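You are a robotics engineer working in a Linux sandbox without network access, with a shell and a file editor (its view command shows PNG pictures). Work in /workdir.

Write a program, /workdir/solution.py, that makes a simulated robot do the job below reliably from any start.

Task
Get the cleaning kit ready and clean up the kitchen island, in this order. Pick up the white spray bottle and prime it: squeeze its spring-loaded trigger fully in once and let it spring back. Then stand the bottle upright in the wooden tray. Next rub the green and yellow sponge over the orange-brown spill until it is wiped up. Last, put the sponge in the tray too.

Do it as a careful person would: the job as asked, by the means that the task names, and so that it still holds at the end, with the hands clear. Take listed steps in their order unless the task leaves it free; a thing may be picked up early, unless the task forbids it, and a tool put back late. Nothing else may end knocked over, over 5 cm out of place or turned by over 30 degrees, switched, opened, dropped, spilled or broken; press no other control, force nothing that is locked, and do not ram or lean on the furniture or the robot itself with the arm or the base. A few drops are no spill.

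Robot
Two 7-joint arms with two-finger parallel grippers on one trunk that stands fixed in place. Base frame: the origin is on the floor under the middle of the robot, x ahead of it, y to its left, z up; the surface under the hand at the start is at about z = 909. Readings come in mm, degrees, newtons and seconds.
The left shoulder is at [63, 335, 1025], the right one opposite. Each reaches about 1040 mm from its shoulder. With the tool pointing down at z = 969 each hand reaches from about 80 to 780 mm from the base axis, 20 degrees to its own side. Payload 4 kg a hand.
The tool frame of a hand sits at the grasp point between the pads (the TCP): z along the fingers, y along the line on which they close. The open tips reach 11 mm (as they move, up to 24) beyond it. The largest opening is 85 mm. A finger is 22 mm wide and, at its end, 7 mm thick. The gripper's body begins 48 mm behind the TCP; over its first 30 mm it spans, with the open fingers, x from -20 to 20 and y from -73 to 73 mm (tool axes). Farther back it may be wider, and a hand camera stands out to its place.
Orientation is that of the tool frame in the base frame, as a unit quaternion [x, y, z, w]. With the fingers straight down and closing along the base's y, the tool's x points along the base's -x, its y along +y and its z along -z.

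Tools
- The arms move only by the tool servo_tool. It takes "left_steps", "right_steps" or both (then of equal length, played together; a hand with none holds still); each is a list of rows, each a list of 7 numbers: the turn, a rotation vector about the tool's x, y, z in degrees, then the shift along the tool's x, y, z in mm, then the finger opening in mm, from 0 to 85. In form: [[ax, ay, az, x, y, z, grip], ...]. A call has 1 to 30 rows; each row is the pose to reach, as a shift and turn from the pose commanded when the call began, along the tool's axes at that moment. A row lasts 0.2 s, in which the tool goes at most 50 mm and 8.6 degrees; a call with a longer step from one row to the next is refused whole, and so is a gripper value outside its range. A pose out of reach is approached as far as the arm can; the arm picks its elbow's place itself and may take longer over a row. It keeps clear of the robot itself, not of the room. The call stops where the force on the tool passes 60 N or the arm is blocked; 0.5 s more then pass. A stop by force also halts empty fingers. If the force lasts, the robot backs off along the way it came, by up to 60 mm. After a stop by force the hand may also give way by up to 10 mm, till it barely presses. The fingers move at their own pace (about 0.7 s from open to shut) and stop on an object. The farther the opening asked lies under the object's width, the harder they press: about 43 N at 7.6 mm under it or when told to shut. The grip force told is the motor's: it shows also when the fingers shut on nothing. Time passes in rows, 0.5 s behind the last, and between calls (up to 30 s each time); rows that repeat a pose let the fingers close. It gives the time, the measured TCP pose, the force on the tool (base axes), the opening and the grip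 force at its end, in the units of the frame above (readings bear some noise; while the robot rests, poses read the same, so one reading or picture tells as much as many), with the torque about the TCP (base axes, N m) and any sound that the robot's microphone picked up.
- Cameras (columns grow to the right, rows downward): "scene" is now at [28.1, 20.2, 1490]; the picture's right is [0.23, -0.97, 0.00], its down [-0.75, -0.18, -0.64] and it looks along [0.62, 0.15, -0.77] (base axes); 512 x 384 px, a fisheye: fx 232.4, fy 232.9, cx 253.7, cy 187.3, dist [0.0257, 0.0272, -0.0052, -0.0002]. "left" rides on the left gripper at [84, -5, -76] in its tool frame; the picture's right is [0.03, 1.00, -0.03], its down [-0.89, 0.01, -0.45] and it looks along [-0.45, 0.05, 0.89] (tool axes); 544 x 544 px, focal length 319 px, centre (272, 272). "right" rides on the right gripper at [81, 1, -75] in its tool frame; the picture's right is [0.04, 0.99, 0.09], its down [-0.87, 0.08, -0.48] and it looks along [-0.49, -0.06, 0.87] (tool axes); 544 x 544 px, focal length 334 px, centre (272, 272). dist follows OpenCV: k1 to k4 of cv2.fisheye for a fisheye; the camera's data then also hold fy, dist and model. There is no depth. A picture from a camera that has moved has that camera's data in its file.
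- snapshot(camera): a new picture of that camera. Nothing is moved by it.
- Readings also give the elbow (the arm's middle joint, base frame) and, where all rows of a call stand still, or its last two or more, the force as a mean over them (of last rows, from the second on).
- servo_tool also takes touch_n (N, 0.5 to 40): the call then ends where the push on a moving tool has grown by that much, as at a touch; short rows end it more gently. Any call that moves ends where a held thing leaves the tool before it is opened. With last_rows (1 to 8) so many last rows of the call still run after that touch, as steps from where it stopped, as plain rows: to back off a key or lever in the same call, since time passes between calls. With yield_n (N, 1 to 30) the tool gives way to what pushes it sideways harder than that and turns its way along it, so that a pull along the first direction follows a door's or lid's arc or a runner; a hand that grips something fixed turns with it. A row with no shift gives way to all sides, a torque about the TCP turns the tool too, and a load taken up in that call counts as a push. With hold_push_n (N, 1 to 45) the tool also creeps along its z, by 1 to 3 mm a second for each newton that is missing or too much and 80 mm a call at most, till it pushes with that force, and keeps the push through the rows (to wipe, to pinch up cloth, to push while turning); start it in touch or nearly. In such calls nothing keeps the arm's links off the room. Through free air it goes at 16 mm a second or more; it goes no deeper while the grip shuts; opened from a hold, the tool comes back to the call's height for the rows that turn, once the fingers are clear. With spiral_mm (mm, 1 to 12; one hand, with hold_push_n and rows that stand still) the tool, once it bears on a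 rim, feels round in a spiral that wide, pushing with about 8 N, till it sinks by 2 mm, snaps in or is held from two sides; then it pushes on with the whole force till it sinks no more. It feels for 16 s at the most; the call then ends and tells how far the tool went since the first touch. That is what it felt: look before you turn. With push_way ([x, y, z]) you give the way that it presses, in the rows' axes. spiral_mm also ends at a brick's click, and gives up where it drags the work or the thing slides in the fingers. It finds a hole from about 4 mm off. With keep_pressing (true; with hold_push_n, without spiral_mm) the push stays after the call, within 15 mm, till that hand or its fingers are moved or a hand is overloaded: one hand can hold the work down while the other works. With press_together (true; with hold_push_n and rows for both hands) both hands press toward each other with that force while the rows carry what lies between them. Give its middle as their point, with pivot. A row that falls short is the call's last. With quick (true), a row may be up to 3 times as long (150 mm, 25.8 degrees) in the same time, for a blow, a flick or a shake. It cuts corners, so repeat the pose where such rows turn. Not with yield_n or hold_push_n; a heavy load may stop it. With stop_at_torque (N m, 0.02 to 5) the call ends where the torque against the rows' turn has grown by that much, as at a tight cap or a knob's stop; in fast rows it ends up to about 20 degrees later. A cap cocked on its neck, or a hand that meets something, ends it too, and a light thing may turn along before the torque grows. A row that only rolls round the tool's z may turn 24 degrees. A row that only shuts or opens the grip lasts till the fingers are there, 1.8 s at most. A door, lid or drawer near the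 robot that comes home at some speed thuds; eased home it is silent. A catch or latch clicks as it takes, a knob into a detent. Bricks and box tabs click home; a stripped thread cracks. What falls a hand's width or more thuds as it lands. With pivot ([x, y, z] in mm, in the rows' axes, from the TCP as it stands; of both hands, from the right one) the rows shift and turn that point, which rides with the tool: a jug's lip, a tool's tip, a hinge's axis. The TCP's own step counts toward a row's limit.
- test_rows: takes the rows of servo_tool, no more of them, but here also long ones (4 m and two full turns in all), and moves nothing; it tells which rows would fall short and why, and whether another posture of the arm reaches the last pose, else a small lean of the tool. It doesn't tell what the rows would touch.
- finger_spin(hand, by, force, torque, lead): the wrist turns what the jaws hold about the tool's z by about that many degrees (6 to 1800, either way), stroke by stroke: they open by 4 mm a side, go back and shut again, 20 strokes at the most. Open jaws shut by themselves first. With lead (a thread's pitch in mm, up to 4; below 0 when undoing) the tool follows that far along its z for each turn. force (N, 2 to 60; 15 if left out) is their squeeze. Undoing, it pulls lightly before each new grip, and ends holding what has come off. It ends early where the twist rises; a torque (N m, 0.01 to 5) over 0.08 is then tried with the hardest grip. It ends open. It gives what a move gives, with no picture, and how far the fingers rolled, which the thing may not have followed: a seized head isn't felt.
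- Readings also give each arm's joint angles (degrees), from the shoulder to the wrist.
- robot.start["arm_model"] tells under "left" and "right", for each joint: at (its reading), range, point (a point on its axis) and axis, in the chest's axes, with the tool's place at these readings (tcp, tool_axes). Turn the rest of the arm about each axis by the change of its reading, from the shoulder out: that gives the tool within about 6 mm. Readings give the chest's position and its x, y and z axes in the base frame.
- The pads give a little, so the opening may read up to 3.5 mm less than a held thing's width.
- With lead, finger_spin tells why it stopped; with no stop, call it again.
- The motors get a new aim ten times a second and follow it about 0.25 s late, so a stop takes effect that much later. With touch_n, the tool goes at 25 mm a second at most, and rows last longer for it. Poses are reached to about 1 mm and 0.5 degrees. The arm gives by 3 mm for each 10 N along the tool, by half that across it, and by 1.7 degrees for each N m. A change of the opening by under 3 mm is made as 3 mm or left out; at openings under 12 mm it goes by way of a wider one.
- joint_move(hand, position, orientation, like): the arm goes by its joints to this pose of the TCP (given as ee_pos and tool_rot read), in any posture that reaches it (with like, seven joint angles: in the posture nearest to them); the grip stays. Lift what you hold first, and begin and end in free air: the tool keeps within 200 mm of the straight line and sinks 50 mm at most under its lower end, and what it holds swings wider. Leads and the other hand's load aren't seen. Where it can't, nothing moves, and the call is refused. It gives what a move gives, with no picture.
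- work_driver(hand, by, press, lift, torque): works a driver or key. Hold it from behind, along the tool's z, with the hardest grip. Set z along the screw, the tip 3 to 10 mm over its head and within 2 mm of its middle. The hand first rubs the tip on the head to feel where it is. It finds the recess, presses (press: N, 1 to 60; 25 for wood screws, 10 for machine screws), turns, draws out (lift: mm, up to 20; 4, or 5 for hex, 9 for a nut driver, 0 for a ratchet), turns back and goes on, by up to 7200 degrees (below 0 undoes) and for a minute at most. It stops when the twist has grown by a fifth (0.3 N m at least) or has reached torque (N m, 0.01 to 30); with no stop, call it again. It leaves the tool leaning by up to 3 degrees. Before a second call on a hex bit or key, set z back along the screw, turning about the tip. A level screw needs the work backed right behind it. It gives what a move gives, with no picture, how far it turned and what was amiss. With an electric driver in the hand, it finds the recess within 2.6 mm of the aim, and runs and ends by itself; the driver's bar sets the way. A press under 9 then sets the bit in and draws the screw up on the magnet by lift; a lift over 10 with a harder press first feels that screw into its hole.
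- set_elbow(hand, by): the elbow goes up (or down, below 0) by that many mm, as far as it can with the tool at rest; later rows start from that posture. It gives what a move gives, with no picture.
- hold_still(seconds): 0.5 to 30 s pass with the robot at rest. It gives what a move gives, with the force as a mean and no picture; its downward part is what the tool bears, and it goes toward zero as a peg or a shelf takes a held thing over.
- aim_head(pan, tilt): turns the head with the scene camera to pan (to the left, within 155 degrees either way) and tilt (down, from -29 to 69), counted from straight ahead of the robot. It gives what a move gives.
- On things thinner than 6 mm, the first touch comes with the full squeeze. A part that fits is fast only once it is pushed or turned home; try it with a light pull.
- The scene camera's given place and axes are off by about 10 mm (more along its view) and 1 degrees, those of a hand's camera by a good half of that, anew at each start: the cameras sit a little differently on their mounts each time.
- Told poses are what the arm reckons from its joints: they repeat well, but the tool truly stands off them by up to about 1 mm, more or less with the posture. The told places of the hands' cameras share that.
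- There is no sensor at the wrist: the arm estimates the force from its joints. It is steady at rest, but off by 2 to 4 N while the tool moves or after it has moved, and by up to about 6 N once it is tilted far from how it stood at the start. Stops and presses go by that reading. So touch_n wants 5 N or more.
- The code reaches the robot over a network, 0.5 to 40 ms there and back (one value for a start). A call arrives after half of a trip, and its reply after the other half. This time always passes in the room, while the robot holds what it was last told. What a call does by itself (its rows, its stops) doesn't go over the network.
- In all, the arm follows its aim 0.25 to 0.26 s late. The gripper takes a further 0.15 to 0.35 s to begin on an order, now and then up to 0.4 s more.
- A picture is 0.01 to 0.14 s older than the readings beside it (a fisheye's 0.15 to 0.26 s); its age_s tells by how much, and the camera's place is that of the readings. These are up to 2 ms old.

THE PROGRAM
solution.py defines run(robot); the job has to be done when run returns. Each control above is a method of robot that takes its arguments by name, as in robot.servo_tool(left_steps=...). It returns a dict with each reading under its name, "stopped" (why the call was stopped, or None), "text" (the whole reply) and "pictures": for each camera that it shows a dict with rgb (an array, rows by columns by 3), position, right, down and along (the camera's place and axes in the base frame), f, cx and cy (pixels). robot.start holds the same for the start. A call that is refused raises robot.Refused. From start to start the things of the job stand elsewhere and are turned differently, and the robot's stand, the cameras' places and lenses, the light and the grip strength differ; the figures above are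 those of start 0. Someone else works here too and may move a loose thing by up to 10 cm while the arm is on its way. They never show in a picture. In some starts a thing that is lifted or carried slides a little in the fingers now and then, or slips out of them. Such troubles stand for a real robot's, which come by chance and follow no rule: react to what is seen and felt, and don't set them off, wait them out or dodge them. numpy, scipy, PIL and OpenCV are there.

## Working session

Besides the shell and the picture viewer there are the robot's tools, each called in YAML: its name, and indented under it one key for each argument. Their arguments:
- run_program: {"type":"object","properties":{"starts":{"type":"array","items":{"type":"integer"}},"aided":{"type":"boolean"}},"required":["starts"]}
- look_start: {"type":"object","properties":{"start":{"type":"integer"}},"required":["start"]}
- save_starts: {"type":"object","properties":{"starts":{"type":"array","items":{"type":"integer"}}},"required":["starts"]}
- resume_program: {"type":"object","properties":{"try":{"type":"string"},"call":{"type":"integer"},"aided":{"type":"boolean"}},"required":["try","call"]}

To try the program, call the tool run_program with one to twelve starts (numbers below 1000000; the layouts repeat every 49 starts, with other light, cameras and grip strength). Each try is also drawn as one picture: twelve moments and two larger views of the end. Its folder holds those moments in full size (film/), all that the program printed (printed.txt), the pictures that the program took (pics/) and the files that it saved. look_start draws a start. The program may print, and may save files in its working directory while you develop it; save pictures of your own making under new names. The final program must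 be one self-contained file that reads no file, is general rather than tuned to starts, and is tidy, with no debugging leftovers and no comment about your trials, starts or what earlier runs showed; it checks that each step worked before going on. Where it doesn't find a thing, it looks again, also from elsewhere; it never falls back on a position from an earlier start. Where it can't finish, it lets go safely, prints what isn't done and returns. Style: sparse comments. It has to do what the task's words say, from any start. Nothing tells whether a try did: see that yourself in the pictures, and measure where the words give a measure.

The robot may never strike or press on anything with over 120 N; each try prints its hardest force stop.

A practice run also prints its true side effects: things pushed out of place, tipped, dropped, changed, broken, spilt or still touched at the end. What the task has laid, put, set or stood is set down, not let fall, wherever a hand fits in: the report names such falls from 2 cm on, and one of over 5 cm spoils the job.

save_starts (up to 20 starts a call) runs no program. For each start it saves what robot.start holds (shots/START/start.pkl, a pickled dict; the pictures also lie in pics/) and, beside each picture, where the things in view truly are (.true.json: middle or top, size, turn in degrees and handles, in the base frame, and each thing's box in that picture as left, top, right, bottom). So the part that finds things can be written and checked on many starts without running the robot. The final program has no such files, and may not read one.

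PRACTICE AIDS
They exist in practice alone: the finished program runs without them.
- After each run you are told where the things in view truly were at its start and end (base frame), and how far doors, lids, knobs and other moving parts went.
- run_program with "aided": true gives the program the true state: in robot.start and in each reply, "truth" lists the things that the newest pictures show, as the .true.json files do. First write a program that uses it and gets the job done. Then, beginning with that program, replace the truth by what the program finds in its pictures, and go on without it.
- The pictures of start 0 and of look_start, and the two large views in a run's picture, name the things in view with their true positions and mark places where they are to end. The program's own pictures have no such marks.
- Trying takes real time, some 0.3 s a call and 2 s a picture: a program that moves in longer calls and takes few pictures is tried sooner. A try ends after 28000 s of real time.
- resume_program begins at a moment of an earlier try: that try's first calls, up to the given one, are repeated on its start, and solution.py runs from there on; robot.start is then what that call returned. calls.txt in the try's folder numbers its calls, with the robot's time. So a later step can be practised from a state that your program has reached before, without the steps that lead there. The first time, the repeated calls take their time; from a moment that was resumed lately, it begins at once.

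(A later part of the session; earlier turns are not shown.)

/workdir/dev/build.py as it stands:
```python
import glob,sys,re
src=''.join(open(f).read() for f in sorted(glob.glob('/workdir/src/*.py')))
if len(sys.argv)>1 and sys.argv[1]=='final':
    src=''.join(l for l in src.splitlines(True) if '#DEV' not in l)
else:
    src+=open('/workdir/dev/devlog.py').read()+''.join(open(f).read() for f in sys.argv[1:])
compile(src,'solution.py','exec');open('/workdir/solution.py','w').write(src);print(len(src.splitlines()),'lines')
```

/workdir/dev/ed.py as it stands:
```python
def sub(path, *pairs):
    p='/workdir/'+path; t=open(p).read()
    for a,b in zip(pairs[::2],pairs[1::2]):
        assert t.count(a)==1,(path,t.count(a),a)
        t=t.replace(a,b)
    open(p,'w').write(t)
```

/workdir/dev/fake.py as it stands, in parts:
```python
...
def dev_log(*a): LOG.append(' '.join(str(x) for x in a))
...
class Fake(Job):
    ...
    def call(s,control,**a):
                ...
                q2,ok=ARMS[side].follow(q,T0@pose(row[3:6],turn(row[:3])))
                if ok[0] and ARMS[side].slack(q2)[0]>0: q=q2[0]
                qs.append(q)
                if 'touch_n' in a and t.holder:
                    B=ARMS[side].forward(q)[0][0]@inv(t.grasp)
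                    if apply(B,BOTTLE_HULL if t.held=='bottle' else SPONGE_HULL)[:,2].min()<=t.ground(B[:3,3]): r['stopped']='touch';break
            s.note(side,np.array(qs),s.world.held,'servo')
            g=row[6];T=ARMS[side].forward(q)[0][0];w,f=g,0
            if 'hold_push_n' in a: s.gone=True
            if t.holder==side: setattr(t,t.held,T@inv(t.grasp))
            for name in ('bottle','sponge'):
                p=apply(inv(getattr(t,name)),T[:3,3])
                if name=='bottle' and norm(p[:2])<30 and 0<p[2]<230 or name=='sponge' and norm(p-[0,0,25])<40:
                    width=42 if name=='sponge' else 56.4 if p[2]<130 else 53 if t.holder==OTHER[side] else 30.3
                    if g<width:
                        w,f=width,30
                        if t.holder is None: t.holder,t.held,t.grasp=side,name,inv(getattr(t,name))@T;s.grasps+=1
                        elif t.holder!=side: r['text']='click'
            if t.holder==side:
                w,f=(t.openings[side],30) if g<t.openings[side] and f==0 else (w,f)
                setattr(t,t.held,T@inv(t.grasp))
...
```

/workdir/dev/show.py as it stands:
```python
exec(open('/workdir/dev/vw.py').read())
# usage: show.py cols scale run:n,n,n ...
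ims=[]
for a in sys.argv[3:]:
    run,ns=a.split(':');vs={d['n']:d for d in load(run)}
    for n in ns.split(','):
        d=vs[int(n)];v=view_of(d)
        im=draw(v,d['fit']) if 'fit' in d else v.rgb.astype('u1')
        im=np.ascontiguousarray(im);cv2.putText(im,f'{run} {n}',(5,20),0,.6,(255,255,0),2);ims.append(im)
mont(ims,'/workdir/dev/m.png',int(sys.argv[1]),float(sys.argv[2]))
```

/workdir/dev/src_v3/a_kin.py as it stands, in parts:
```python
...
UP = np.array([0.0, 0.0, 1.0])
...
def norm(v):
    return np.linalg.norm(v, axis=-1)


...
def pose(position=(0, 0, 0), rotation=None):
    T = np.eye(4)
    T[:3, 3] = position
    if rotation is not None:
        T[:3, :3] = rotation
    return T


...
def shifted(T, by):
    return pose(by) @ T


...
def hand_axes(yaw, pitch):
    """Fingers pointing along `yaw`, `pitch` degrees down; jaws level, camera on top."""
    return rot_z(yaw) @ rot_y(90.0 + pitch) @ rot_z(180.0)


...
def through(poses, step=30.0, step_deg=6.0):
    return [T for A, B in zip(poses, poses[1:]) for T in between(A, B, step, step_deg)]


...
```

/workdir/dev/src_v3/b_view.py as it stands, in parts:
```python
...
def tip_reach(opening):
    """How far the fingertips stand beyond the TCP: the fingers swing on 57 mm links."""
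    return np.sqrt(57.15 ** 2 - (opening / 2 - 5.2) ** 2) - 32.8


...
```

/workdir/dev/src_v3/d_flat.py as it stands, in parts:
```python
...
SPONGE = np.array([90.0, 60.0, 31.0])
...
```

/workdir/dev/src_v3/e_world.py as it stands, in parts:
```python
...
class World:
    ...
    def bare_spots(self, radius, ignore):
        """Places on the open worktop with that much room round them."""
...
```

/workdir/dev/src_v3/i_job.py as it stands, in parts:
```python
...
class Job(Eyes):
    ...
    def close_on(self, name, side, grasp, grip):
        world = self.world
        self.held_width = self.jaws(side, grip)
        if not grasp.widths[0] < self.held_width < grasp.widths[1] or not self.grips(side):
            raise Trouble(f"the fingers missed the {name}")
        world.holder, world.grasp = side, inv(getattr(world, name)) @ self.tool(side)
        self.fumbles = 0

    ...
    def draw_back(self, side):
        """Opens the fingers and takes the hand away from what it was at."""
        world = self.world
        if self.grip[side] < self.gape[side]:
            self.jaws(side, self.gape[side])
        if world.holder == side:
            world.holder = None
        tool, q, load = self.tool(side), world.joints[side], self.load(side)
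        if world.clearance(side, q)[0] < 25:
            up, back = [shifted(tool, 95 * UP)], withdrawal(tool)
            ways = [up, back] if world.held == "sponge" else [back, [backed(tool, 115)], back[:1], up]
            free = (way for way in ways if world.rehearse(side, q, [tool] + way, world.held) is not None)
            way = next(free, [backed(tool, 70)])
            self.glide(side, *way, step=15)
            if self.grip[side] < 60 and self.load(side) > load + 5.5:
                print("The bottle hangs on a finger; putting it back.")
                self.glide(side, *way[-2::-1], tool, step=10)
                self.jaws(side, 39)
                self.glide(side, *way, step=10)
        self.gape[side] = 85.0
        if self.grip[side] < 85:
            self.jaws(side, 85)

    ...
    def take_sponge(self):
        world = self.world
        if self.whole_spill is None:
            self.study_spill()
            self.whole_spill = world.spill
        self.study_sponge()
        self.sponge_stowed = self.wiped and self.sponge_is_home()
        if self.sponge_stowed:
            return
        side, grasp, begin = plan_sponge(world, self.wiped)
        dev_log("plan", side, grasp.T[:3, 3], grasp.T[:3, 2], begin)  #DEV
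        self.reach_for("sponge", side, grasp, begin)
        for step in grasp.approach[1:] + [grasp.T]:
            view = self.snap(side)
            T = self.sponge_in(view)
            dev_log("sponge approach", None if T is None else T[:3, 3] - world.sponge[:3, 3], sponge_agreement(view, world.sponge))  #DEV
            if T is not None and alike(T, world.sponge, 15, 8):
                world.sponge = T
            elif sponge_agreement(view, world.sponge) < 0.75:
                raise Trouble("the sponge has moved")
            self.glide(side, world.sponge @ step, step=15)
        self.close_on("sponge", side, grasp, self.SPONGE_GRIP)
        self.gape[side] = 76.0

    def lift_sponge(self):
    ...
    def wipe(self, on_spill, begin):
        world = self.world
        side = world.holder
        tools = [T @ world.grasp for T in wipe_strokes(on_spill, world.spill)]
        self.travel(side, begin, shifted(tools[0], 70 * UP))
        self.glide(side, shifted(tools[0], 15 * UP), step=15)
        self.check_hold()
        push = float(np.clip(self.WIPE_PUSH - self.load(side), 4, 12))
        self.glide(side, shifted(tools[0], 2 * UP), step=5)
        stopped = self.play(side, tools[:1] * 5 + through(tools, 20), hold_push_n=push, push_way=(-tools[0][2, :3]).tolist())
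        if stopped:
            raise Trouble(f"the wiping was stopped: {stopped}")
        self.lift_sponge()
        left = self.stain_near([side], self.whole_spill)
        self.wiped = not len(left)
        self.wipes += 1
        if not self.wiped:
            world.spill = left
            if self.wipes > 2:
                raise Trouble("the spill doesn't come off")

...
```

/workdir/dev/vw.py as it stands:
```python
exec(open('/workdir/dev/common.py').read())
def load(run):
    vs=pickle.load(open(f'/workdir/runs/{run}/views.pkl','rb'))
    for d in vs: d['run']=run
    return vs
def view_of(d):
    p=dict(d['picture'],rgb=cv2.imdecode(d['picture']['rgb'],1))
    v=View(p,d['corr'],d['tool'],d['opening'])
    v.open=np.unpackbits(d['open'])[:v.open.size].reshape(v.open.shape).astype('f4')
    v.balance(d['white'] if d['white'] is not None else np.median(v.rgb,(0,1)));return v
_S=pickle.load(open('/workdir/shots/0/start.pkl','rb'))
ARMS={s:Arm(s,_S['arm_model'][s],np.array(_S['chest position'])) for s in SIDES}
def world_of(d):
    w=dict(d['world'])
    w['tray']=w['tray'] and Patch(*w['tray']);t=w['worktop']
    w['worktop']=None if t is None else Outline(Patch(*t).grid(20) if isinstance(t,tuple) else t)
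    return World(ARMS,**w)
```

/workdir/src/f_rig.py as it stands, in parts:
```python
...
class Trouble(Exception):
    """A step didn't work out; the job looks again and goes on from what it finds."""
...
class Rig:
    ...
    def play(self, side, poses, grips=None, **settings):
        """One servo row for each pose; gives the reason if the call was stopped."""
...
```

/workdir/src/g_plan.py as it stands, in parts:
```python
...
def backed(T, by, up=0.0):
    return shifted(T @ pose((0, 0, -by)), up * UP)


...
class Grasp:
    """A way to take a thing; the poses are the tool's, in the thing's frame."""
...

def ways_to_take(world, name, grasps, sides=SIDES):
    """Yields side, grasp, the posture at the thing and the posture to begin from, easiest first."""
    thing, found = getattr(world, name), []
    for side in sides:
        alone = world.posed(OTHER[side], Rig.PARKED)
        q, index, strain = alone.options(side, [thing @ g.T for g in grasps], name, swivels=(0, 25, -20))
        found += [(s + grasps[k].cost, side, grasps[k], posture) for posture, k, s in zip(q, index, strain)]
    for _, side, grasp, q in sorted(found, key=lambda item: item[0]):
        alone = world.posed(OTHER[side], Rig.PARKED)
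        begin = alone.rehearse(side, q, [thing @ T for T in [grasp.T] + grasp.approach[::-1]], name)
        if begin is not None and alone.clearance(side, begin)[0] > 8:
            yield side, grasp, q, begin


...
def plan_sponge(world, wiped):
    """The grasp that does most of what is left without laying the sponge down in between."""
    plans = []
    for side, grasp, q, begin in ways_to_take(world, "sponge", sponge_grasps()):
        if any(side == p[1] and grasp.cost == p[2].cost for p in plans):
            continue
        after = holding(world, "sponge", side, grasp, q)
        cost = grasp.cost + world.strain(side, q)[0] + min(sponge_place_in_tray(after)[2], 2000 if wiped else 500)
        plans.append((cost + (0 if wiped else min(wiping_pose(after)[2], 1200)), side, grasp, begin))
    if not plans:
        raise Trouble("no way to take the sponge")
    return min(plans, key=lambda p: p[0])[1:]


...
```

```bash
cd /workdir && python3 - <<'E'
import sys; sys.path.insert(0,'dev')
from ed import sub
sub('src/g_plan.py','''def ways_to_take(''','''def sponge_drags():
    """Shut fingers laid on the sponge's top, to draw it nearer."""
    drags = []
    for yaw, pitch in itertools.product(np.arange(0.0, 360, 20), (50.0, 35.0)):
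        axes = hand_axes(yaw, pitch)
        T = pose(SPONGE[2] * UP + 11 * axes[:, 0] - tip_reach(20) * axes[:, 2], axes)
        drags.append(Grasp(T, [backed(T, 60, 70)], 20, None, 100 - 2 * pitch))
    return drags


def ways_to_take(''',
'''    if not plans:
        raise Trouble("no way to take the sponge")
    return min(plans, key=lambda p: p[0])[1:]
''','''    if plans:
        return min(plans, key=lambda p: p[0])[1:]
    for side, drag, _, begin in ways_to_take(world, "sponge", sponge_drags()):
        return side, drag, begin
    raise Trouble("no way to take the sponge")
''')
sub('src/i_job.py','''        self.close_on("sponge", side, grasp, self.SPONGE_GRIP)
        self.gape[side] = 76.0
''','''        if grasp.widths is None:
            return self.drag_sponge(side)
        self.close_on("sponge", side, grasp, self.SPONGE_GRIP)
        self.gape[side] = 76.0

    def rub(self, side, tools, push):
        down = (-tools[0][2, :3]).tolist()
        stopped = self.play(side, tools[:1] * 5 + through(tools, 20), hold_push_n=push, push_way=down)
        if stopped:
            raise Trouble(f"the sponge was stopped: {stopped}")

    def drag_sponge(self, side):
        world, tool = self.world, self.tool(side)
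        spots = world.bare_spots(70, "sponge")
        shifts = (spots - world.sponge[:3, 3]) * [1, 1, 0]
        shift = shifts[(norm(spots - world.arms[side].shoulder) + 3 * abs(norm(shifts) - 130)).argmin()]
        self.rub(side, [tool, shifted(tool, shift)], self.WIPE_PUSH)
        world.sponge = shifted(world.sponge, shift)
        self.draw_back(side)
''','''        stopped = self.play(side, tools[:1] * 5 + through(tools, 20), hold_push_n=push, push_way=(-tools[0][2, :3]).tolist())
        if stopped:
            raise Trouble(f"the wiping was stopped: {stopped}")
''','''        self.rub(side, tools, push)
''')
sub('dev/fake.py',"            if 'hold_push_n' in a: s.gone=True\n","""            if 'hold_push_n' in a and t.holder: s.gone=True
            elif 'hold_push_n' in a: t.sponge=shifted(t.sponge,(T-T0)[:3,3]*[1,1,0])
""","or name=='sponge' and norm(p-[0,0,25])<40:","or name=='sponge' and norm(p-[0,0,25])<40 and g!=20:")
E
cat > dev/exp_low.py <<'E'

_plan_sponge = plan_sponge
def plan_sponge(world, wiped):
    global plan_sponge
    plan_sponge = _plan_sponge
    for side, grasp, q, begin in ways_to_take(world, "sponge", sponge_drags()[int(world.sponge[0, 3] > 730)::2]):
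        dev_log("DRAG")
        return side, grasp, begin
    return _plan_sponge(world, wiped)
E
python3 dev/build.py dev/exp_low.py
```

```text
2094 lines
```

run_program:
  starts: [168,120,129,158]
  aided: true

```text
start 168: the program ran to its end; ended at 282 s after 134 calls; force stops 0; side effects: none; picture: runs/020_start168/film.png
truly, at the start (base frame, mm): spray bottle middle [973.0, -6.0, 1042.0], turned 137.0 degrees; serving tray top [689.0, 612.0, 916.0], turned 61.0 degrees; sponge middle [837.0, 135.0, 923.0]
truly, at the end (base frame, mm): spray bottle middle [729.0, 724.0, 1050.0], turned -149.0 degrees; serving tray top [689.0, 612.0, 916.0], turned 61.0 degrees; sponge middle [681.0, 560.0, 932.0]
truly, parts that move: spray bottle trigger turns from 0 (shut) to 20 (open) degrees: -0 at the start, -0 to 20 on the way, -0 at the end; middle island unit drawer slides from 0 (shut) to 475 (open) mm: 0 at the start, 0 to 0 on the way, 0 at the end; near island unit drawer slides from 0 (shut) to 475 (open) mm: 0 at the start, 0 to 0 on the way, 0 at the end; far island unit drawer slides from 0 (shut) to 475 (open) mm: 0 at the start, 0 to 0 on the way, 0 at the end
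The bottle hangs on a finger; putting it back.
All done.

start 120: the program ran to its end; ended at 261 s after 122 calls; force stops 0; side effects: none; picture: runs/020_start120/film.png
truly, at the start (base frame, mm): spray bottle middle [743.0, 139.0, 1048.0], turned 33.0 degrees; spray bottle trigger middle [712.0, 119.0, 1138.0], turned to -0.0 degrees (shut 0.0, open 20.0); sponge middle [744.0, -133.0, 929.0]
truly, at the end (base frame, mm): spray bottle middle [674.0, 618.0, 1057.0], turned -31.0 degrees; serving tray top [736.0, 546.0, 922.0], turned -70.0 degrees; sponge middle [803.0, 472.0, 938.0]
truly, parts that move: spray bottle trigger turns from 0 (shut) to 20 (open) degrees: -0 at the start, -0 to 20 on the way, -0 at the end; far island unit drawer slides from 0 (shut) to 475 (open) mm: 0 at the start, 0 to 0 on the way, 0 at the end; middle island unit drawer slides from 0 (shut) to 475 (open) mm: 0 at the start, 0 to 0 on the way, 0 at the end; near island unit drawer slides from 0 (shut) to 475 (open) mm: 0 at the start, 0 to 0 on the way, 0 at the end
The bottle hangs on a finger; putting it back.
All done.

start 129: the program ran to its end; ended at 245 s after 120 calls; force stops 0; side effects: none; picture: runs/020_start129/film.png
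truly, at the start (base frame, mm): spray bottle middle [901.0, 8.0, 1042.0], turned 20.0 degrees; spray bottle trigger middle [867.0, -5.0, 1133.0], turned to -0.0 degrees (shut 0.0, open 20.0); serving tray top [519.0, 384.0, 916.0], turned 176.0 degrees; sponge middle [720.0, -199.0, 924.0]; wooden tray middle [519.0, 384.0, 933.0], turned 176.0 degrees
truly, at the end (base frame, mm): spray bottle middle [616.0, 355.0, 1051.0], turned 47.0 degrees; spray bottle trigger middle [591.0, 329.0, 1142.0], turned to -0.0 degrees (shut 0.0, open 20.0); serving tray top [519.0, 384.0, 916.0], turned 176.0 degrees; sponge middle [454.0, 426.0, 933.0]
truly, parts that move: spray bottle trigger turns from 0 (shut) to 20 (open) degrees: -0 at the start, -0 to 20 on the way, -0 at the end; middle island unit drawer slides from 0 (shut) to 475 (open) mm: 0 at the start, 0 to 0 on the way, 0 at the end
The bottle hangs on a finger; putting it back.
All done.

start 158: the program ran to its end; ended at 307 s after 141 calls; force stops 0; side effects: none; picture: runs/020_start158/film.png
truly, at the start (base frame, mm): spray bottle middle [845.0, 41.0, 1042.0], turned -102.0 degrees; serving tray top [591.0, 544.0, 915.0], turned -145.0 degrees; sponge middle [724.0, 110.0, 923.0]; wooden tray middle [591.0, 544.0, 930.0], turned -145.0 degrees
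truly, at the end (base frame, mm): spray bottle middle [655.0, 616.0, 1050.0], turned 168.0 degrees; spray bottle trigger middle [691.0, 608.0, 1140.0], turned to -0.0 degrees (shut 0.0, open 20.0); serving tray top [591.0, 544.0, 915.0], turned -145.0 degrees; sponge middle [544.0, 493.0, 931.0]
truly, parts that move: spray bottle trigger turns from 0 (shut) to 20 (open) degrees: -0 at the start, -0 to 20 on the way, -0 at the end; far island unit drawer slides from 0 (shut) to 475 (open) mm: 0 at the start, 0 to 0 on the way, 0 at the end; middle island unit drawer slides from 0 (shut) to 475 (open) mm: 0 at the start, 0 to 0 on the way, 0 at the end; near island unit drawer slides from 0 (shut) to 475 (open) mm: 0 at the start, 0 to 0 on the way, 0 at the end
The bottle hangs on a finger; putting it back.
All done.
```

```bash
cd /workdir && grep -B1 -A16 "DRAG" runs/020_start168/log.txt | cut -c1-190; for s in 120 129 158; do grep -E "^ *[0-9]+ +[0-9]+ sponge B|hold_push_n': 7\}|DRAG" runs/020_start$s/log.txt | head -4 | cut -c1-130; done; cat /tmp/f1.txt
```

```text
 73   160 sponge B [727.1 721.9 -148.9] e [-1.9 -2.1] S [837.4 135.6 19.2] e [0.4 0.6] T [690.0 616.2 61.1] e [1.0 4.2] [452.5 278.9] spill [682.0 -271.8] level 907.39
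 73   160 DRAG
 73   160 plan right [-10.3 -8.7 53.9] [0.6 0.5 -0.6] [18.0 52.3 1.7 44.7 -49.5 47.9 64.4]
 74   164   . joint r [805.5 81.9 1065.7] q [17, 52, 0, 44, -47, 47, 63] w 84.70 0.10 F [-1.5 2.8 -3.4]  
 75   165   . servo r [805.8 81.9 1065.7] q [17, 52, 0, 45, -47, 46, 64] w 20.00 0.00 F [-1.2 2.5 -2.2]  
 76   165 sponge approach None 0.91
 77   168   . servo r [829.8 124.6 960.9] q [19, 63, -2, 39, -48, 40, 66] w 20.00 0.00 F [-1.3 1.9 -1.8]  
 78   171   . servo r [728.6 40.5 948.6] q [2, 49, -25, 79, -59, 21, 98] w 20.00 0.10 F [2.1 5.3 7.0] {'hold_push_n': 7.0} 
 79   172   . servo r [727.6 39.4 1036.2] q [7, 41, -14, 73, -50, 33, 79] w 20.00 0.00 F [-1.2 2.9 -2.2]  
 80   173   . servo r [729.3 40.6 1043.6] q [7, 41, -15, 73, -51, 32, 80] w 20.00 0.00 F [-1.9 2.8 -1.7]  
 81   176   . servo r [728.9 40.8 953.4] q [1, 49, -25, 79, -59, 21, 98] w 20.00 0.10 F [-0.9 2.7 3.6]  
 82   178   . servo r [729.1 40.7 955.9] q [1, 49, -26, 79, -59, 21, 98] w 39.20 0.10 F [-1.0 2.4 -0.2]  
 83   181   . servo r [728.6 41.5 1036.3] q [7, 41, -15, 73, -51, 32, 80] w 39.20 0.10 F [-1.7 1.1 -4.3]  
 84   182   . servo r [727.8 40.9 1043.2] q [7, 41, -15, 73, -50, 33, 80] w 39.20 0.10 F [-0.3 0.9 -3.6]  
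 85   183   . servo r [728.0 40.4 1043.4] q [7, 41, -15, 73, -50, 33, 80] w 85.10 0.10 F [-1.1 1.5 -3.0]  
 85   183 STEP take_sponge
 86   186   . joint r [665.1 -44.1 1084.4] q [18, 26, 0, 76, -22, 44, 43] w 85.10 0.00 F [0.9 2.9 -1.3]  
 87   186 sponge B [727.1 721.9 -148.9] e [-1.9 -2.1] S [828.4 9.1 29.1] e [1.4 0.1] T [690.0 616.2 61.1] e [1.0 4.2] [452.5 278.9] spill [682.0 -271.8] level 907.39
 72   152 sponge B [676.5 615.5 -31.3] e [2.5 -2.5] S [743.2 -133.4 111.6] e [-0.8 -0.4] T [738.5 543.3 109.8] e [2.5 -2.7] [463.6
 72   152 DRAG
 88   186 sponge B [676.5 615.5 -31.3] e [2.5 -2.5] S [621.5 -129.3 131.2] e [-0.5 -1.3] T [738.5 543.3 109.8] e [2.5 -2.7] [463.6
114   241 sponge B [676.5 615.5 -31.3] e [2.5 -2.5] S [803.9 470.8 -144.5] e [0.9 -1.2] T [738.5 543.3 109.8] e [2.5 -2.7] [463.6 
 69   134 sponge B [618.8 358.3 46.7] e [2.8 2.3] S [721.0 -199.7 92.3] e [1.0 -0.7] T [524.7 384.5 175.7] e [5.7 0.5] [447.9 272.
 69   134 DRAG
 85   166 sponge B [618.8 358.3 46.7] e [2.8 2.3] S [593.2 -164.8 90.0] e [0.2 -0.8] T [524.7 384.5 175.7] e [5.7 0.5] [447.9 272.
112   222 sponge B [618.8 358.3 46.7] e [2.8 3.3] S [455.0 425.0 -93.8] e [1.0 -1.0] T [524.7 384.5 175.7] e [5.7 0.5] [447.9 272.
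 95   209 sponge B [652.7 617.6 167.2] e [-2.3 1.6] S [724.9 110.2 139.0] e [0.9 0.2] T [592.2 547.2 35.0] e [1.2 3.2] [405.3 255.
 95   209 DRAG
108   232 sponge B [652.7 617.6 167.2] e [-2.3 1.6] S [625.1 1.5 139.9] e [2.1 0.5] T [592.2 547.2 35.0] e [1.2 3.2] [405.3 255.1]
136   294 sponge B [652.7 617.6 167.2] e [-2.3 1.6] S [543.0 493.3 -114.2] e [-1.0 0.3] T [592.2 547.2 35.0] e [1.2 3.2] [405.3 25
296 21 FAIL 2 (6, 'servo@41') {'no way to take the sponge': 15}
329 8 FAIL 0 (99, '') {"a hand's camera doesn't see its fingers": 15}
434 21 FAIL 2 (6, 'servo@47') {'no way to take the sponge': 15}
572 21 FAIL 1 (1, 'servo@29') {'no way to take the sponge': 15}
done 600 [99.3  2.4  4. ]
```

```bash
cd /workdir && python3 dev/jumps.py 020 | grep -v trigger | cut -c1-200; grep -A30 " 87 .* sponge B" runs/020_start168/log.txt | cut -c1-150 | head -24; cat dev/jumps.py; python3 dev/show.py 3 0.7 020_start168:73,76,87
```

```text
020_start120 sponge 78 88 [ 744. -133.  929.] [-122.    5.    0.]
020_start129 sponge 74 85 [ 720. -199.  924.] [-127.   35.    0.]
020_start158 sponge 98 108 [724. 110. 923.] [-101. -109.    0.]
020_start168 sponge 76 87 [837. 135. 923.] [ -10. -126.    0.]
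 87   186 sponge B [727.1 721.9 -148.9] e [-1.9 -2.1] S [828.4 9.1 29.1] e [1.4 0.1] T [690.0 616.2 61.1] e [1.0 4.2] [452.5 278.9] spill [682.0 -271.
 87   186 plan left [-9.4 0.0 29.2] [0.8 0.0 -0.6] [43.0 62.0 -1.2 27.6 53.7 76.2 -79.3]
 88   189   . joint r [573.7 -522.1 1207.1] q [-24, 8, 1, 78, -11, 59, 22] w 85.10 0.00 F [1.4 2.3 -0.1]  
 89   192   . joint r [197.0 -705.3 1293.3] q [-71, -10, 0, 80, 0, 75, 0] w 85.10 0.10 F [2.4 2.3 0.4]  
 90   196   . joint l [630.2 600.8 1207.9] q [-13, 26, 0, 53, 26, 75, -39] w 85.10 0.10 F [1.1 -0.8 0.3]  
 91   199   . joint l [777.5 -18.4 1041.7] q [43, 61, 0, 28, 52, 75, -79] w 85.10 0.00 F [2.2 -1.4 -0.3]  
 92   199 sponge approach [-1.1 -0.8 0.0] 0.89
 93   202   . servo l [818.7 2.1 975.1] q [39, 67, 1, 27, 52, 69, -81] w 85.10 0.10 F [1.3 0.3 -1.4]  
 94   202 sponge approach [-0.6 -0.1 0.0] 0.91
 95   203   . servo l [818.4 5.0 936.4] q [39, 68, 0, 33, 55, 65, -86] w 85.10 0.00 F [0.6 0.2 -1.1]  
 96   205   . servo l [817.9 3.3 940.1] q [39, 68, 0, 32, 55, 66, -86] w 42.20 7.30 F [1.2 -1.4 2.3]  
 96   205 STEP handle_sponge
 97   206   . servo l [818.7 4.4 1006.1] q [39, 66, -1, 24, 53, 72, -77] w 41.40 5.50 F [1.2 0.3 -1.6]  
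 98   212   . joint l [675.7 -160.8 1047.3] q [35, 45, -3, 46, -1, 53, 1] w 41.40 5.50 F [0.8 -1.7 -2.0]  
 99   216   . joint l [609.6 -245.7 1010.5] q [32, 46, -4, 67, -56, 35, 79] w 41.40 5.50 F [1.2 -1.6 -2.1]  
100   218   . servo l [610.1 -246.3 954.9] q [30, 50, -8, 71, -61, 30, 89] w 41.40 5.70 F [0.2 -1.2 -1.7]  
101   219   . servo l [609.8 -245.9 943.2] q [29, 50, -10, 71, -62, 28, 91] w 41.40 6.20 F [0.9 -2.4 -0.5]  
102   225   . servo l [706.8 -239.0 934.6] q [27, 61, -6, 49, -52, 39, 79] w 42.50 8.40 F [3.8 -0.3 5.1] {'hold_push_n': 5.3} 
103   232   . servo l [745.4 -275.2 933.8] q [29, 74, -2, 19, -43, 51, 62] w 42.50 8.30 F [-4.1 -3.3 5.3] {'hold_push_n': 5.3} 
104   234   . servo l [632.3 -303.1 933.8] q [32, 58, -12, 58, -48, 27, 76] w 42.50 8.30 F [5.8 -1.1 3.9] {'hold_push_n': 5.3} 
105   235   . servo l [627.3 -306.1 1000.9] q [35, 53, -6, 53, -44, 35, 65] w 41.40 5.90 F [0.9 -1.9 -3.2]  
106   236   . servo l [631.4 -303.3 1009.7] q [35, 53, -7, 53, -44, 35, 65] w 41.40 5.70 F [0.3 -2.1 -2.8]  
107   240   . joint l [556.4 -158.0 1138.2] q [42, 43, 0, 27, -4, 88, 5] w 41.40 5.50 F [1.0 0.0 -3.4]  
108   240 stain 0 1.00
import pickle,glob,sys,numpy as np
for f in sorted(sum([glob.glob(f'/workdir/runs/{p}*/views.pkl') for p in sys.argv[1:]],[])):
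    try: vs=pickle.load(open(f,'rb'))
    except Exception: continue
    last={};touched={}
    for d in vs:
        if 'world' not in d: break
        w=d['world']
        if w['holder']: last.pop({'bottle':'spray bottle'}.get(w['held'],w['held']),None)
        for k,t in d['truth'].items():
            if t['n']!=d['n'] or (w['holder'] and w['held'] in k): continue
            p=np.array(t.get('centre') or t.get('top'))
            if k in last and np.linalg.norm(p-last[k][0])>6: print(f.split('/')[3],k,last[k][1],d['n'],last[k][0],p-last[k][0])
            last[k]=p,d['n']
```

View /workdir/runs/020_start168/film.png

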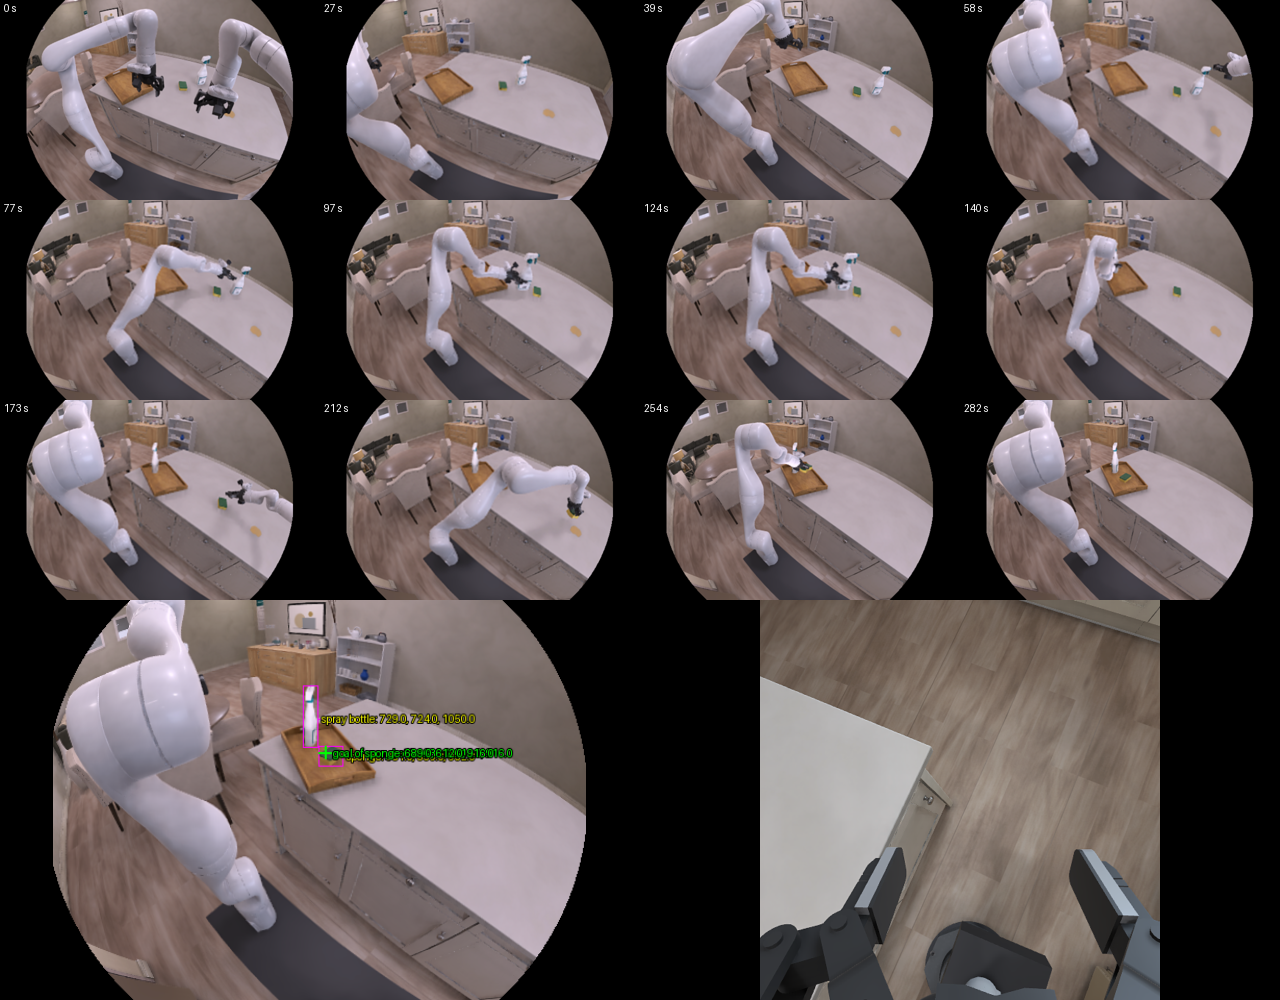

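```bash
cd /workdir && python3 - <<'E'
import sys; sys.path.insert(0,'dev')
from ed import sub
sub('src/i_job.py','''            if self.grip[side] < 60 and self.load''','''            if world.held == "bottle" and self.grip[side] < 60 and self.load''')
E
export OMP_NUM_THREADS=1; for s in 296 329 434 572; do python3 dev/fake.py $s $((s+1)) 1 2>&1| cut -c1-200; done; nohup python3 dev/fake.py 0 276 0 bottle > /tmp/f1.txt 2>&1 &
cd /workdir; export OMP_NUM_THREADS=1; nohup sh -c "python3 dev/fake.py 0 184 0 sponge; python3 dev/fake.py 0 138 0 lying" > /tmp/f2.txt 2>&1 &
cd /workdir; python3 dev/build.py
```

```text
B [851.9 628.  913.3] -165.0 S [695.6 536.8 913.9] 6.0 T [768.5 589.7 905.2] 36.0 sp [ 637.4 -261.1  905.2]
done 1 [100.    3.    5.7]
B [614.9 674.5 918.5] 150.0 S [641.  510.6 917.3] 22.0 T [631.3 584.2 909.5] -68.0 sp [ 585.6 -238.6  909.5]
done 1 [100.    2.    3.1]
B [686.3 648.7 913.3] 150.0 S [721.4 464.1 913.9] 174.0 T [694.9 557.3 905.2] -96.0 sp [ 721.6 -330.1  905.2]
done 1 [100.    4.    8.7]
B [718.8 640.7 912.2] -15.0 S [643.5 457.6 913.9] 8.0 T [667.9 564.3 905.2] -112.0 sp [ 688.2 -309.   905.2]
done 1 [100.   3.   5.]
2085 lines
```

run_program:
  starts: [100,102,103,104,105,106,107,110,111,112,113,114]
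  aided: true

```text
start 100: the program ran to its end; ended at 235 s after 105 calls; force stops 0; side effects: none; picture: runs/021_start100/film.png
truly, at the start (base frame, mm): spray bottle middle [648.0, -101.0, 1036.0], turned -28.0 degrees; spray bottle trigger middle [615.0, -83.0, 1126.0], turned to -0.0 degrees (shut 0.0, open 20.0); sponge middle [430.0, -49.0, 917.0]
truly, at the end (base frame, mm): spray bottle middle [907.0, 527.0, 1045.0], turned 14.0 degrees; spray bottle trigger middle [871.0, 518.0, 1135.0], turned to -0.0 degrees (shut 0.0, open 20.0); serving tray top [837.0, 491.0, 910.0], turned 0.0 degrees; sponge middle [748.0, 471.0, 926.0]
truly, parts that move: spray bottle trigger turns from 0 (shut) to 20 (open) degrees: -0 at the start, -0 to 20 on the way, -0 at the end; middle island unit drawer slides from 0 (shut) to 475 (open) mm: 0 at the start, 0 to 0 on the way, 0 at the end; near island unit drawer slides from 0 (shut) to 475 (open) mm: 0 at the start, 0 to 0 on the way, 0 at the end; far island unit drawer slides from 0 (shut) to 475 (open) mm: 0 at the start, 0 to 0 on the way, 0 at the end
All done.

start 102: the program ran to its end; ended at 232 s after 107 calls; force stops 0; side effects: none; picture: runs/021_start102/film.png
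truly, at the start (base frame, mm): spray bottle middle [733.0, 1.0, 1039.0], turned 160.0 degrees; sponge middle [484.0, 52.0, 920.0]; far island unit drawer middle [610.0, -497.0, 782.0], slid to 0.0 (shut 0.0, open 475.0)
truly, at the end (base frame, mm): spray bottle middle [876.0, 666.0, 1049.0], turned -166.0 degrees; serving tray top [837.0, 616.0, 914.0], turned 11.0 degrees; sponge middle [745.0, 561.0, 930.0]
truly, parts that move: far island unit drawer slides from 0 (shut) to 475 (open) mm: 0 at the start, 0 to 0 on the way, 0 at the end; middle island unit drawer slides from 0 (shut) to 475 (open) mm: 0 at the start, 0 to 0 on the way, 0 at the end; spray bottle trigger turns from 0 (shut) to 20 (open) degrees: -0 at the start, -0 to 20 on the way, -0 at the end; near island unit drawer slides from 0 (shut) to 475 (open) mm: 0 at the start, 0 to 0 on the way, 0 at the end
All done.

start 103: the program ran to its end; ended at 235 s after 106 calls; force stops 0; side effects: none; picture: runs/021_start103/film.png
truly, at the start (base frame, mm): spray bottle middle [454.0, -867.0, 1041.0], turned 85.0 degrees; serving tray top [923.0, -544.0, 916.0], turned -122.0 degrees; sponge middle [459.0, -492.0, 923.0]; middle island unit drawer middle [497.0, -458.0, 784.0], slid to 0.0 (shut 0.0, open 475.0)
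truly, at the end (base frame, mm): spray bottle middle [946.0, -449.0, 1051.0], turned 178.0 degrees; spray bottle trigger middle [982.0, -450.0, 1141.0], turned to -0.0 degrees (shut 0.0, open 20.0); serving tray top [923.0, -544.0, 916.0], turned -122.0 degrees; sponge middle [862.0, -609.0, 932.0]
truly, parts that move: middle island unit drawer slides from 0 (shut) to 475 (open) mm: 0 at the start, 0 to 0 on the way, 0 at the end; far island unit drawer slides from 0 (shut) to 475 (open) mm: 0 at the start, 0 to 0 on the way, 0 at the end; spray bottle trigger turns from 0 (shut) to 20 (open) degrees: -0 at the start, -0 to 20 on the way, -0 at the end; near island unit drawer slides from 0 (shut) to 475 (open) mm: 0 at the start, 0 to 0 on the way, 0 at the end
All done.

start 104: the program ran to its end; ended at 251 s after 115 calls; force stops 0; side effects: none; picture: runs/021_start104/film.png
truly, at the start (base frame, mm): spray bottle middle [728.0, -35.0, 1042.0], turned 36.0 degrees; spray bottle trigger middle [699.0, -56.0, 1132.0], turned to -0.0 degrees (shut 0.0, open 20.0); serving tray top [643.0, 562.0, 916.0], turned 122.0 degrees; sponge middle [495.0, -55.0, 924.0]
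truly, at the end (base frame, mm): spray bottle middle [563.0, 624.0, 1051.0], turned -32.0 degrees; serving tray top [643.0, 562.0, 916.0], turned 122.0 degrees; sponge middle [730.0, 489.0, 932.0]
truly, parts that move: spray bottle trigger turns from 0 (shut) to 20 (open) degrees: -0 at the start, -0 to 20 on the way, -0 at the end; middle island unit drawer slides from 0 (shut) to 475 (open) mm: 0 at the start, 0 to 0 on the way, 0 at the end; far island unit drawer slides from 0 (shut) to 475 (open) mm: 0 at the start, 0 to 0 on the way, 0 at the end; near island unit drawer slides from 0 (shut) to 475 (open) mm: 0 at the start, 0 to 0 on the way, 0 at the end
All done.

start 105: the program ran to its end; ended at 238 s after 114 calls; force stops 0; side effects: none; picture: runs/021_start105/film.png
truly, at the start (base frame, mm): spray bottle middle [819.0, -33.0, 1049.0], turned 168.0 degrees; serving tray top [751.0, 489.0, 923.0], turned -46.0 degrees; sponge middle [598.0, -48.0, 930.0]
truly, at the end (base frame, mm): spray bottle middle [844.0, 426.0, 1058.0], turned -162.0 degrees; spray bottle trigger middle [879.0, 438.0, 1149.0], turned to -0.0 degrees (shut 0.0, open 20.0); serving tray top [751.0, 489.0, 923.0], turned -46.0 degrees; sponge middle [732.0, 564.0, 940.0]
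truly, parts that move: middle island unit drawer slides from 0 (shut) to 475 (open) mm: 0 at the start, 0 to 0 on the way, 0 at the end; spray bottle trigger turns from 0 (shut) to 20 (open) degrees: -0 at the start, -0 to 20 on the way, -0 at the end; near island unit drawer slides from 0 (shut) to 475 (open) mm: 0 at the start, 0 to 0 on the way, 0 at the end; far island unit drawer slides from 0 (shut) to 475 (open) mm: 0 at the start, 0 to 0 on the way, 0 at the end
All done.

start 106: the program ran to its end; ended at 239 s after 111 calls; force stops 0; side effects: none; picture: runs/021_start106/film.png
truly, at the start (base frame, mm): spray bottle middle [476.0, -190.0, 1043.0], turned 96.0 degrees; spray bottle trigger middle [480.0, -226.0, 1134.0], turned to -0.0 degrees (shut 0.0, open 20.0); serving tray top [679.0, 518.0, 918.0], turned 51.0 degrees; sponge middle [403.0, -43.0, 925.0]
truly, at the end (base frame, mm): spray bottle middle [770.0, 597.0, 1053.0], turned 151.0 degrees; spray bottle trigger middle [802.0, 579.0, 1143.0], turned to -0.0 degrees (shut 0.0, open 20.0); serving tray top [679.0, 518.0, 918.0], turned 51.0 degrees; sponge middle [641.0, 441.0, 934.0]
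truly, parts that move: spray bottle trigger turns from 0 (shut) to 20 (open) degrees: -0 at the start, -0 to 20 on the way, -0 at the end; middle island unit drawer slides from 0 (shut) to 475 (open) mm: 0 at the start, 0 to 0 on the way, 0 at the end; near island unit drawer slides from 0 (shut) to 475 (open) mm: 0 at the start, 0 to 0 on the way, 0 at the end; far island unit drawer slides from 0 (shut) to 475 (open) mm: 0 at the start, 0 to 0 on the way, 0 at the end
All done.

start 107: the program ran to its end; ended at 243 s after 111 calls; force stops 0; side effects: none; picture: runs/021_start107/film.png
truly, at the start (base frame, mm): spray bottle middle [878.0, -90.0, 1047.0], turned 129.0 degrees; sponge middle [352.0, 27.0, 928.0]; wooden tray middle [646.0, 325.0, 936.0], turned 118.0 degrees
truly, at the end (base frame, mm): spray bottle middle [640.0, 422.0, 1055.0], turned 137.0 degrees; serving tray top [646.0, 325.0, 920.0], turned 118.0 degrees; sponge middle [671.0, 236.0, 937.0]
truly, parts that move: spray bottle trigger turns from 0 (shut) to 20 (open) degrees: -0 at the start, -0 to 20 on the way, -0 at the end; far island unit drawer slides from 0 (shut) to 475 (open) mm: 0 at the start, 0 to 0 on the way, 0 at the end
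All done.

start 110: the program ran to its end; ended at 271 s after 126 calls; force stops 0; side effects: none; picture: runs/021_start110/film.png
truly, at the start (base frame, mm): spray bottle middle [498.0, -183.0, 1036.0], turned -131.0 degrees; spray bottle trigger middle [522.0, -156.0, 1127.0], turned to -0.0 degrees (shut 0.0, open 20.0); serving tray top [634.0, 403.0, 911.0], turned -13.0 degrees; sponge middle [582.0, -19.0, 918.0]
truly, at the end (base frame, mm): spray bottle middle [738.0, 416.0, 1046.0], turned 150.0 degrees; serving tray top [634.0, 403.0, 911.0], turned -13.0 degrees; sponge middle [521.0, 375.0, 927.0]
truly, parts that move: spray bottle trigger turns from 0 (shut) to 20 (open) degrees: -0 at the start, -0 to 20 on the way, -0 at the end; middle island unit drawer slides from 0 (shut) to 475 (open) mm: 0 at the start, 0 to 0 on the way, 0 at the end
All done.

start 111: the program ran to its end; ended at 238 s after 111 calls; force stops 0; side effects: none; picture: runs/021_start111/film.png
truly, at the start (base frame, mm): spray bottle middle [951.0, 50.0, 1043.0], turned -9.0 degrees; sponge middle [561.0, 46.0, 925.0]
truly, at the end (base frame, mm): spray bottle middle [743.0, 647.0, 1053.0], turned 14.0 degrees; spray bottle trigger middle [708.0, 638.0, 1143.0], turned to -0.0 degrees (shut 0.0, open 20.0); serving tray top [819.0, 564.0, 918.0], turned 123.0 degrees; sponge middle [883.0, 497.0, 934.0]
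truly, parts that move: spray bottle trigger turns from 0 (shut) to 20 (open) degrees: -0 at the start, -0 to 20 on the way, -0 at the end; far island unit drawer slides from 0 (shut) to 475 (open) mm: 0 at the start, 0 to 0 on the way, 0 at the end; middle island unit drawer slides from 0 (shut) to 475 (open) mm: 0 at the start, 0 to 0 on the way, 0 at the end; near island unit drawer slides from 0 (shut) to 475 (open) mm: 0 at the start, 0 to 0 on the way, 0 at the end
All done.

start 112: the program ran to its end; ended at 311 s after 152 calls; force stops 0; side effects: none; picture: runs/021_start112/film.png
truly, at the start (base frame, mm): spray bottle middle [994.0, 17.0, 1045.0], turned 101.0 degrees; sponge middle [489.0, -96.0, 927.0]
truly, at the end (base frame, mm): spray bottle middle [853.0, 640.0, 1055.0], turned -162.0 degrees; serving tray top [827.0, 542.0, 920.0], turned 86.0 degrees; sponge middle [820.0, 461.0, 936.0]
truly, parts that move: far island unit drawer slides from 0 (shut) to 475 (open) mm: 0 at the start, 0 to 0 on the way, 0 at the end; middle island unit drawer slides from 0 (shut) to 475 (open) mm: 0 at the start, 0 to 0 on the way, 0 at the end; spray bottle trigger turns from 0 (shut) to 20 (open) degrees: -0 at the start, -0 to 20 on the way, -0 at the end; near island unit drawer slides from 0 (shut) to 475 (open) mm: 0 at the start, 0 to 0 on the way, 0 at the end
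Setback: the bottle doesn't sit in the hand as it did
All done.

start 113: the program ran to its end; ended at 232 s after 105 calls; force stops 0; side effects: none; picture: runs/021_start113/film.png
truly, at the start (base frame, mm): spray bottle middle [837.0, -105.0, 1054.0], turned 23.0 degrees; spray bottle trigger middle [803.0, -119.0, 1144.0], turned to -0.0 degrees (shut 0.0, open 20.0); serving tray top [517.0, 448.0, 929.0], turned -116.0 degrees; sponge middle [295.0, -143.0, 936.0]; wooden tray middle [517.0, 448.0, 946.0], turned -116.0 degrees
truly, at the end (base frame, mm): spray bottle middle [543.0, 358.0, 1064.0], turned 62.0 degrees; spray bottle trigger middle [525.0, 326.0, 1154.0], turned to -0.0 degrees (shut 0.0, open 20.0); serving tray top [516.0, 447.0, 929.0], turned -116.0 degrees; sponge middle [531.0, 553.0, 945.0]
truly, parts that move: spray bottle trigger turns from 0 (shut) to 20 (open) degrees: -0 at the start, -0 to 20 on the way, -0 at the end; middle island unit drawer slides from 0 (shut) to 475 (open) mm: 0 at the start, 0 to 0 on the way, 0 at the end
All done.

start 114: the program ran to its end; ended at 210 s after 100 calls; force stops 0; side effects: none; picture: runs/021_start114/film.png
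truly, at the start (base frame, mm): spray bottle middle [673.0, 248.0, 1052.0], turned 132.0 degrees; sponge middle [500.0, 22.0, 933.0]
truly, at the end (base frame, mm): spray bottle middle [789.0, 738.0, 1060.0], turned -150.0 degrees; serving tray top [825.0, 653.0, 926.0], turned -53.0 degrees; sponge middle [857.0, 584.0, 942.0]
truly, parts that move: spray bottle trigger turns from 0 (shut) to 20 (open) degrees: -0 at the start, -0 to 20 on the way, -0 at the end; far island unit drawer slides from 0 (shut) to 475 (open) mm: 0 at the start, 0 to 0 on the way, 0 at the end; middle island unit drawer slides from 0 (shut) to 475 (open) mm: 0 at the start, 0 to 0 on the way, 0 at the end; near island unit drawer slides from 0 (shut) to 475 (open) mm: 0 at the start, 0 to 0 on the way, 0 at the end
All done.
```

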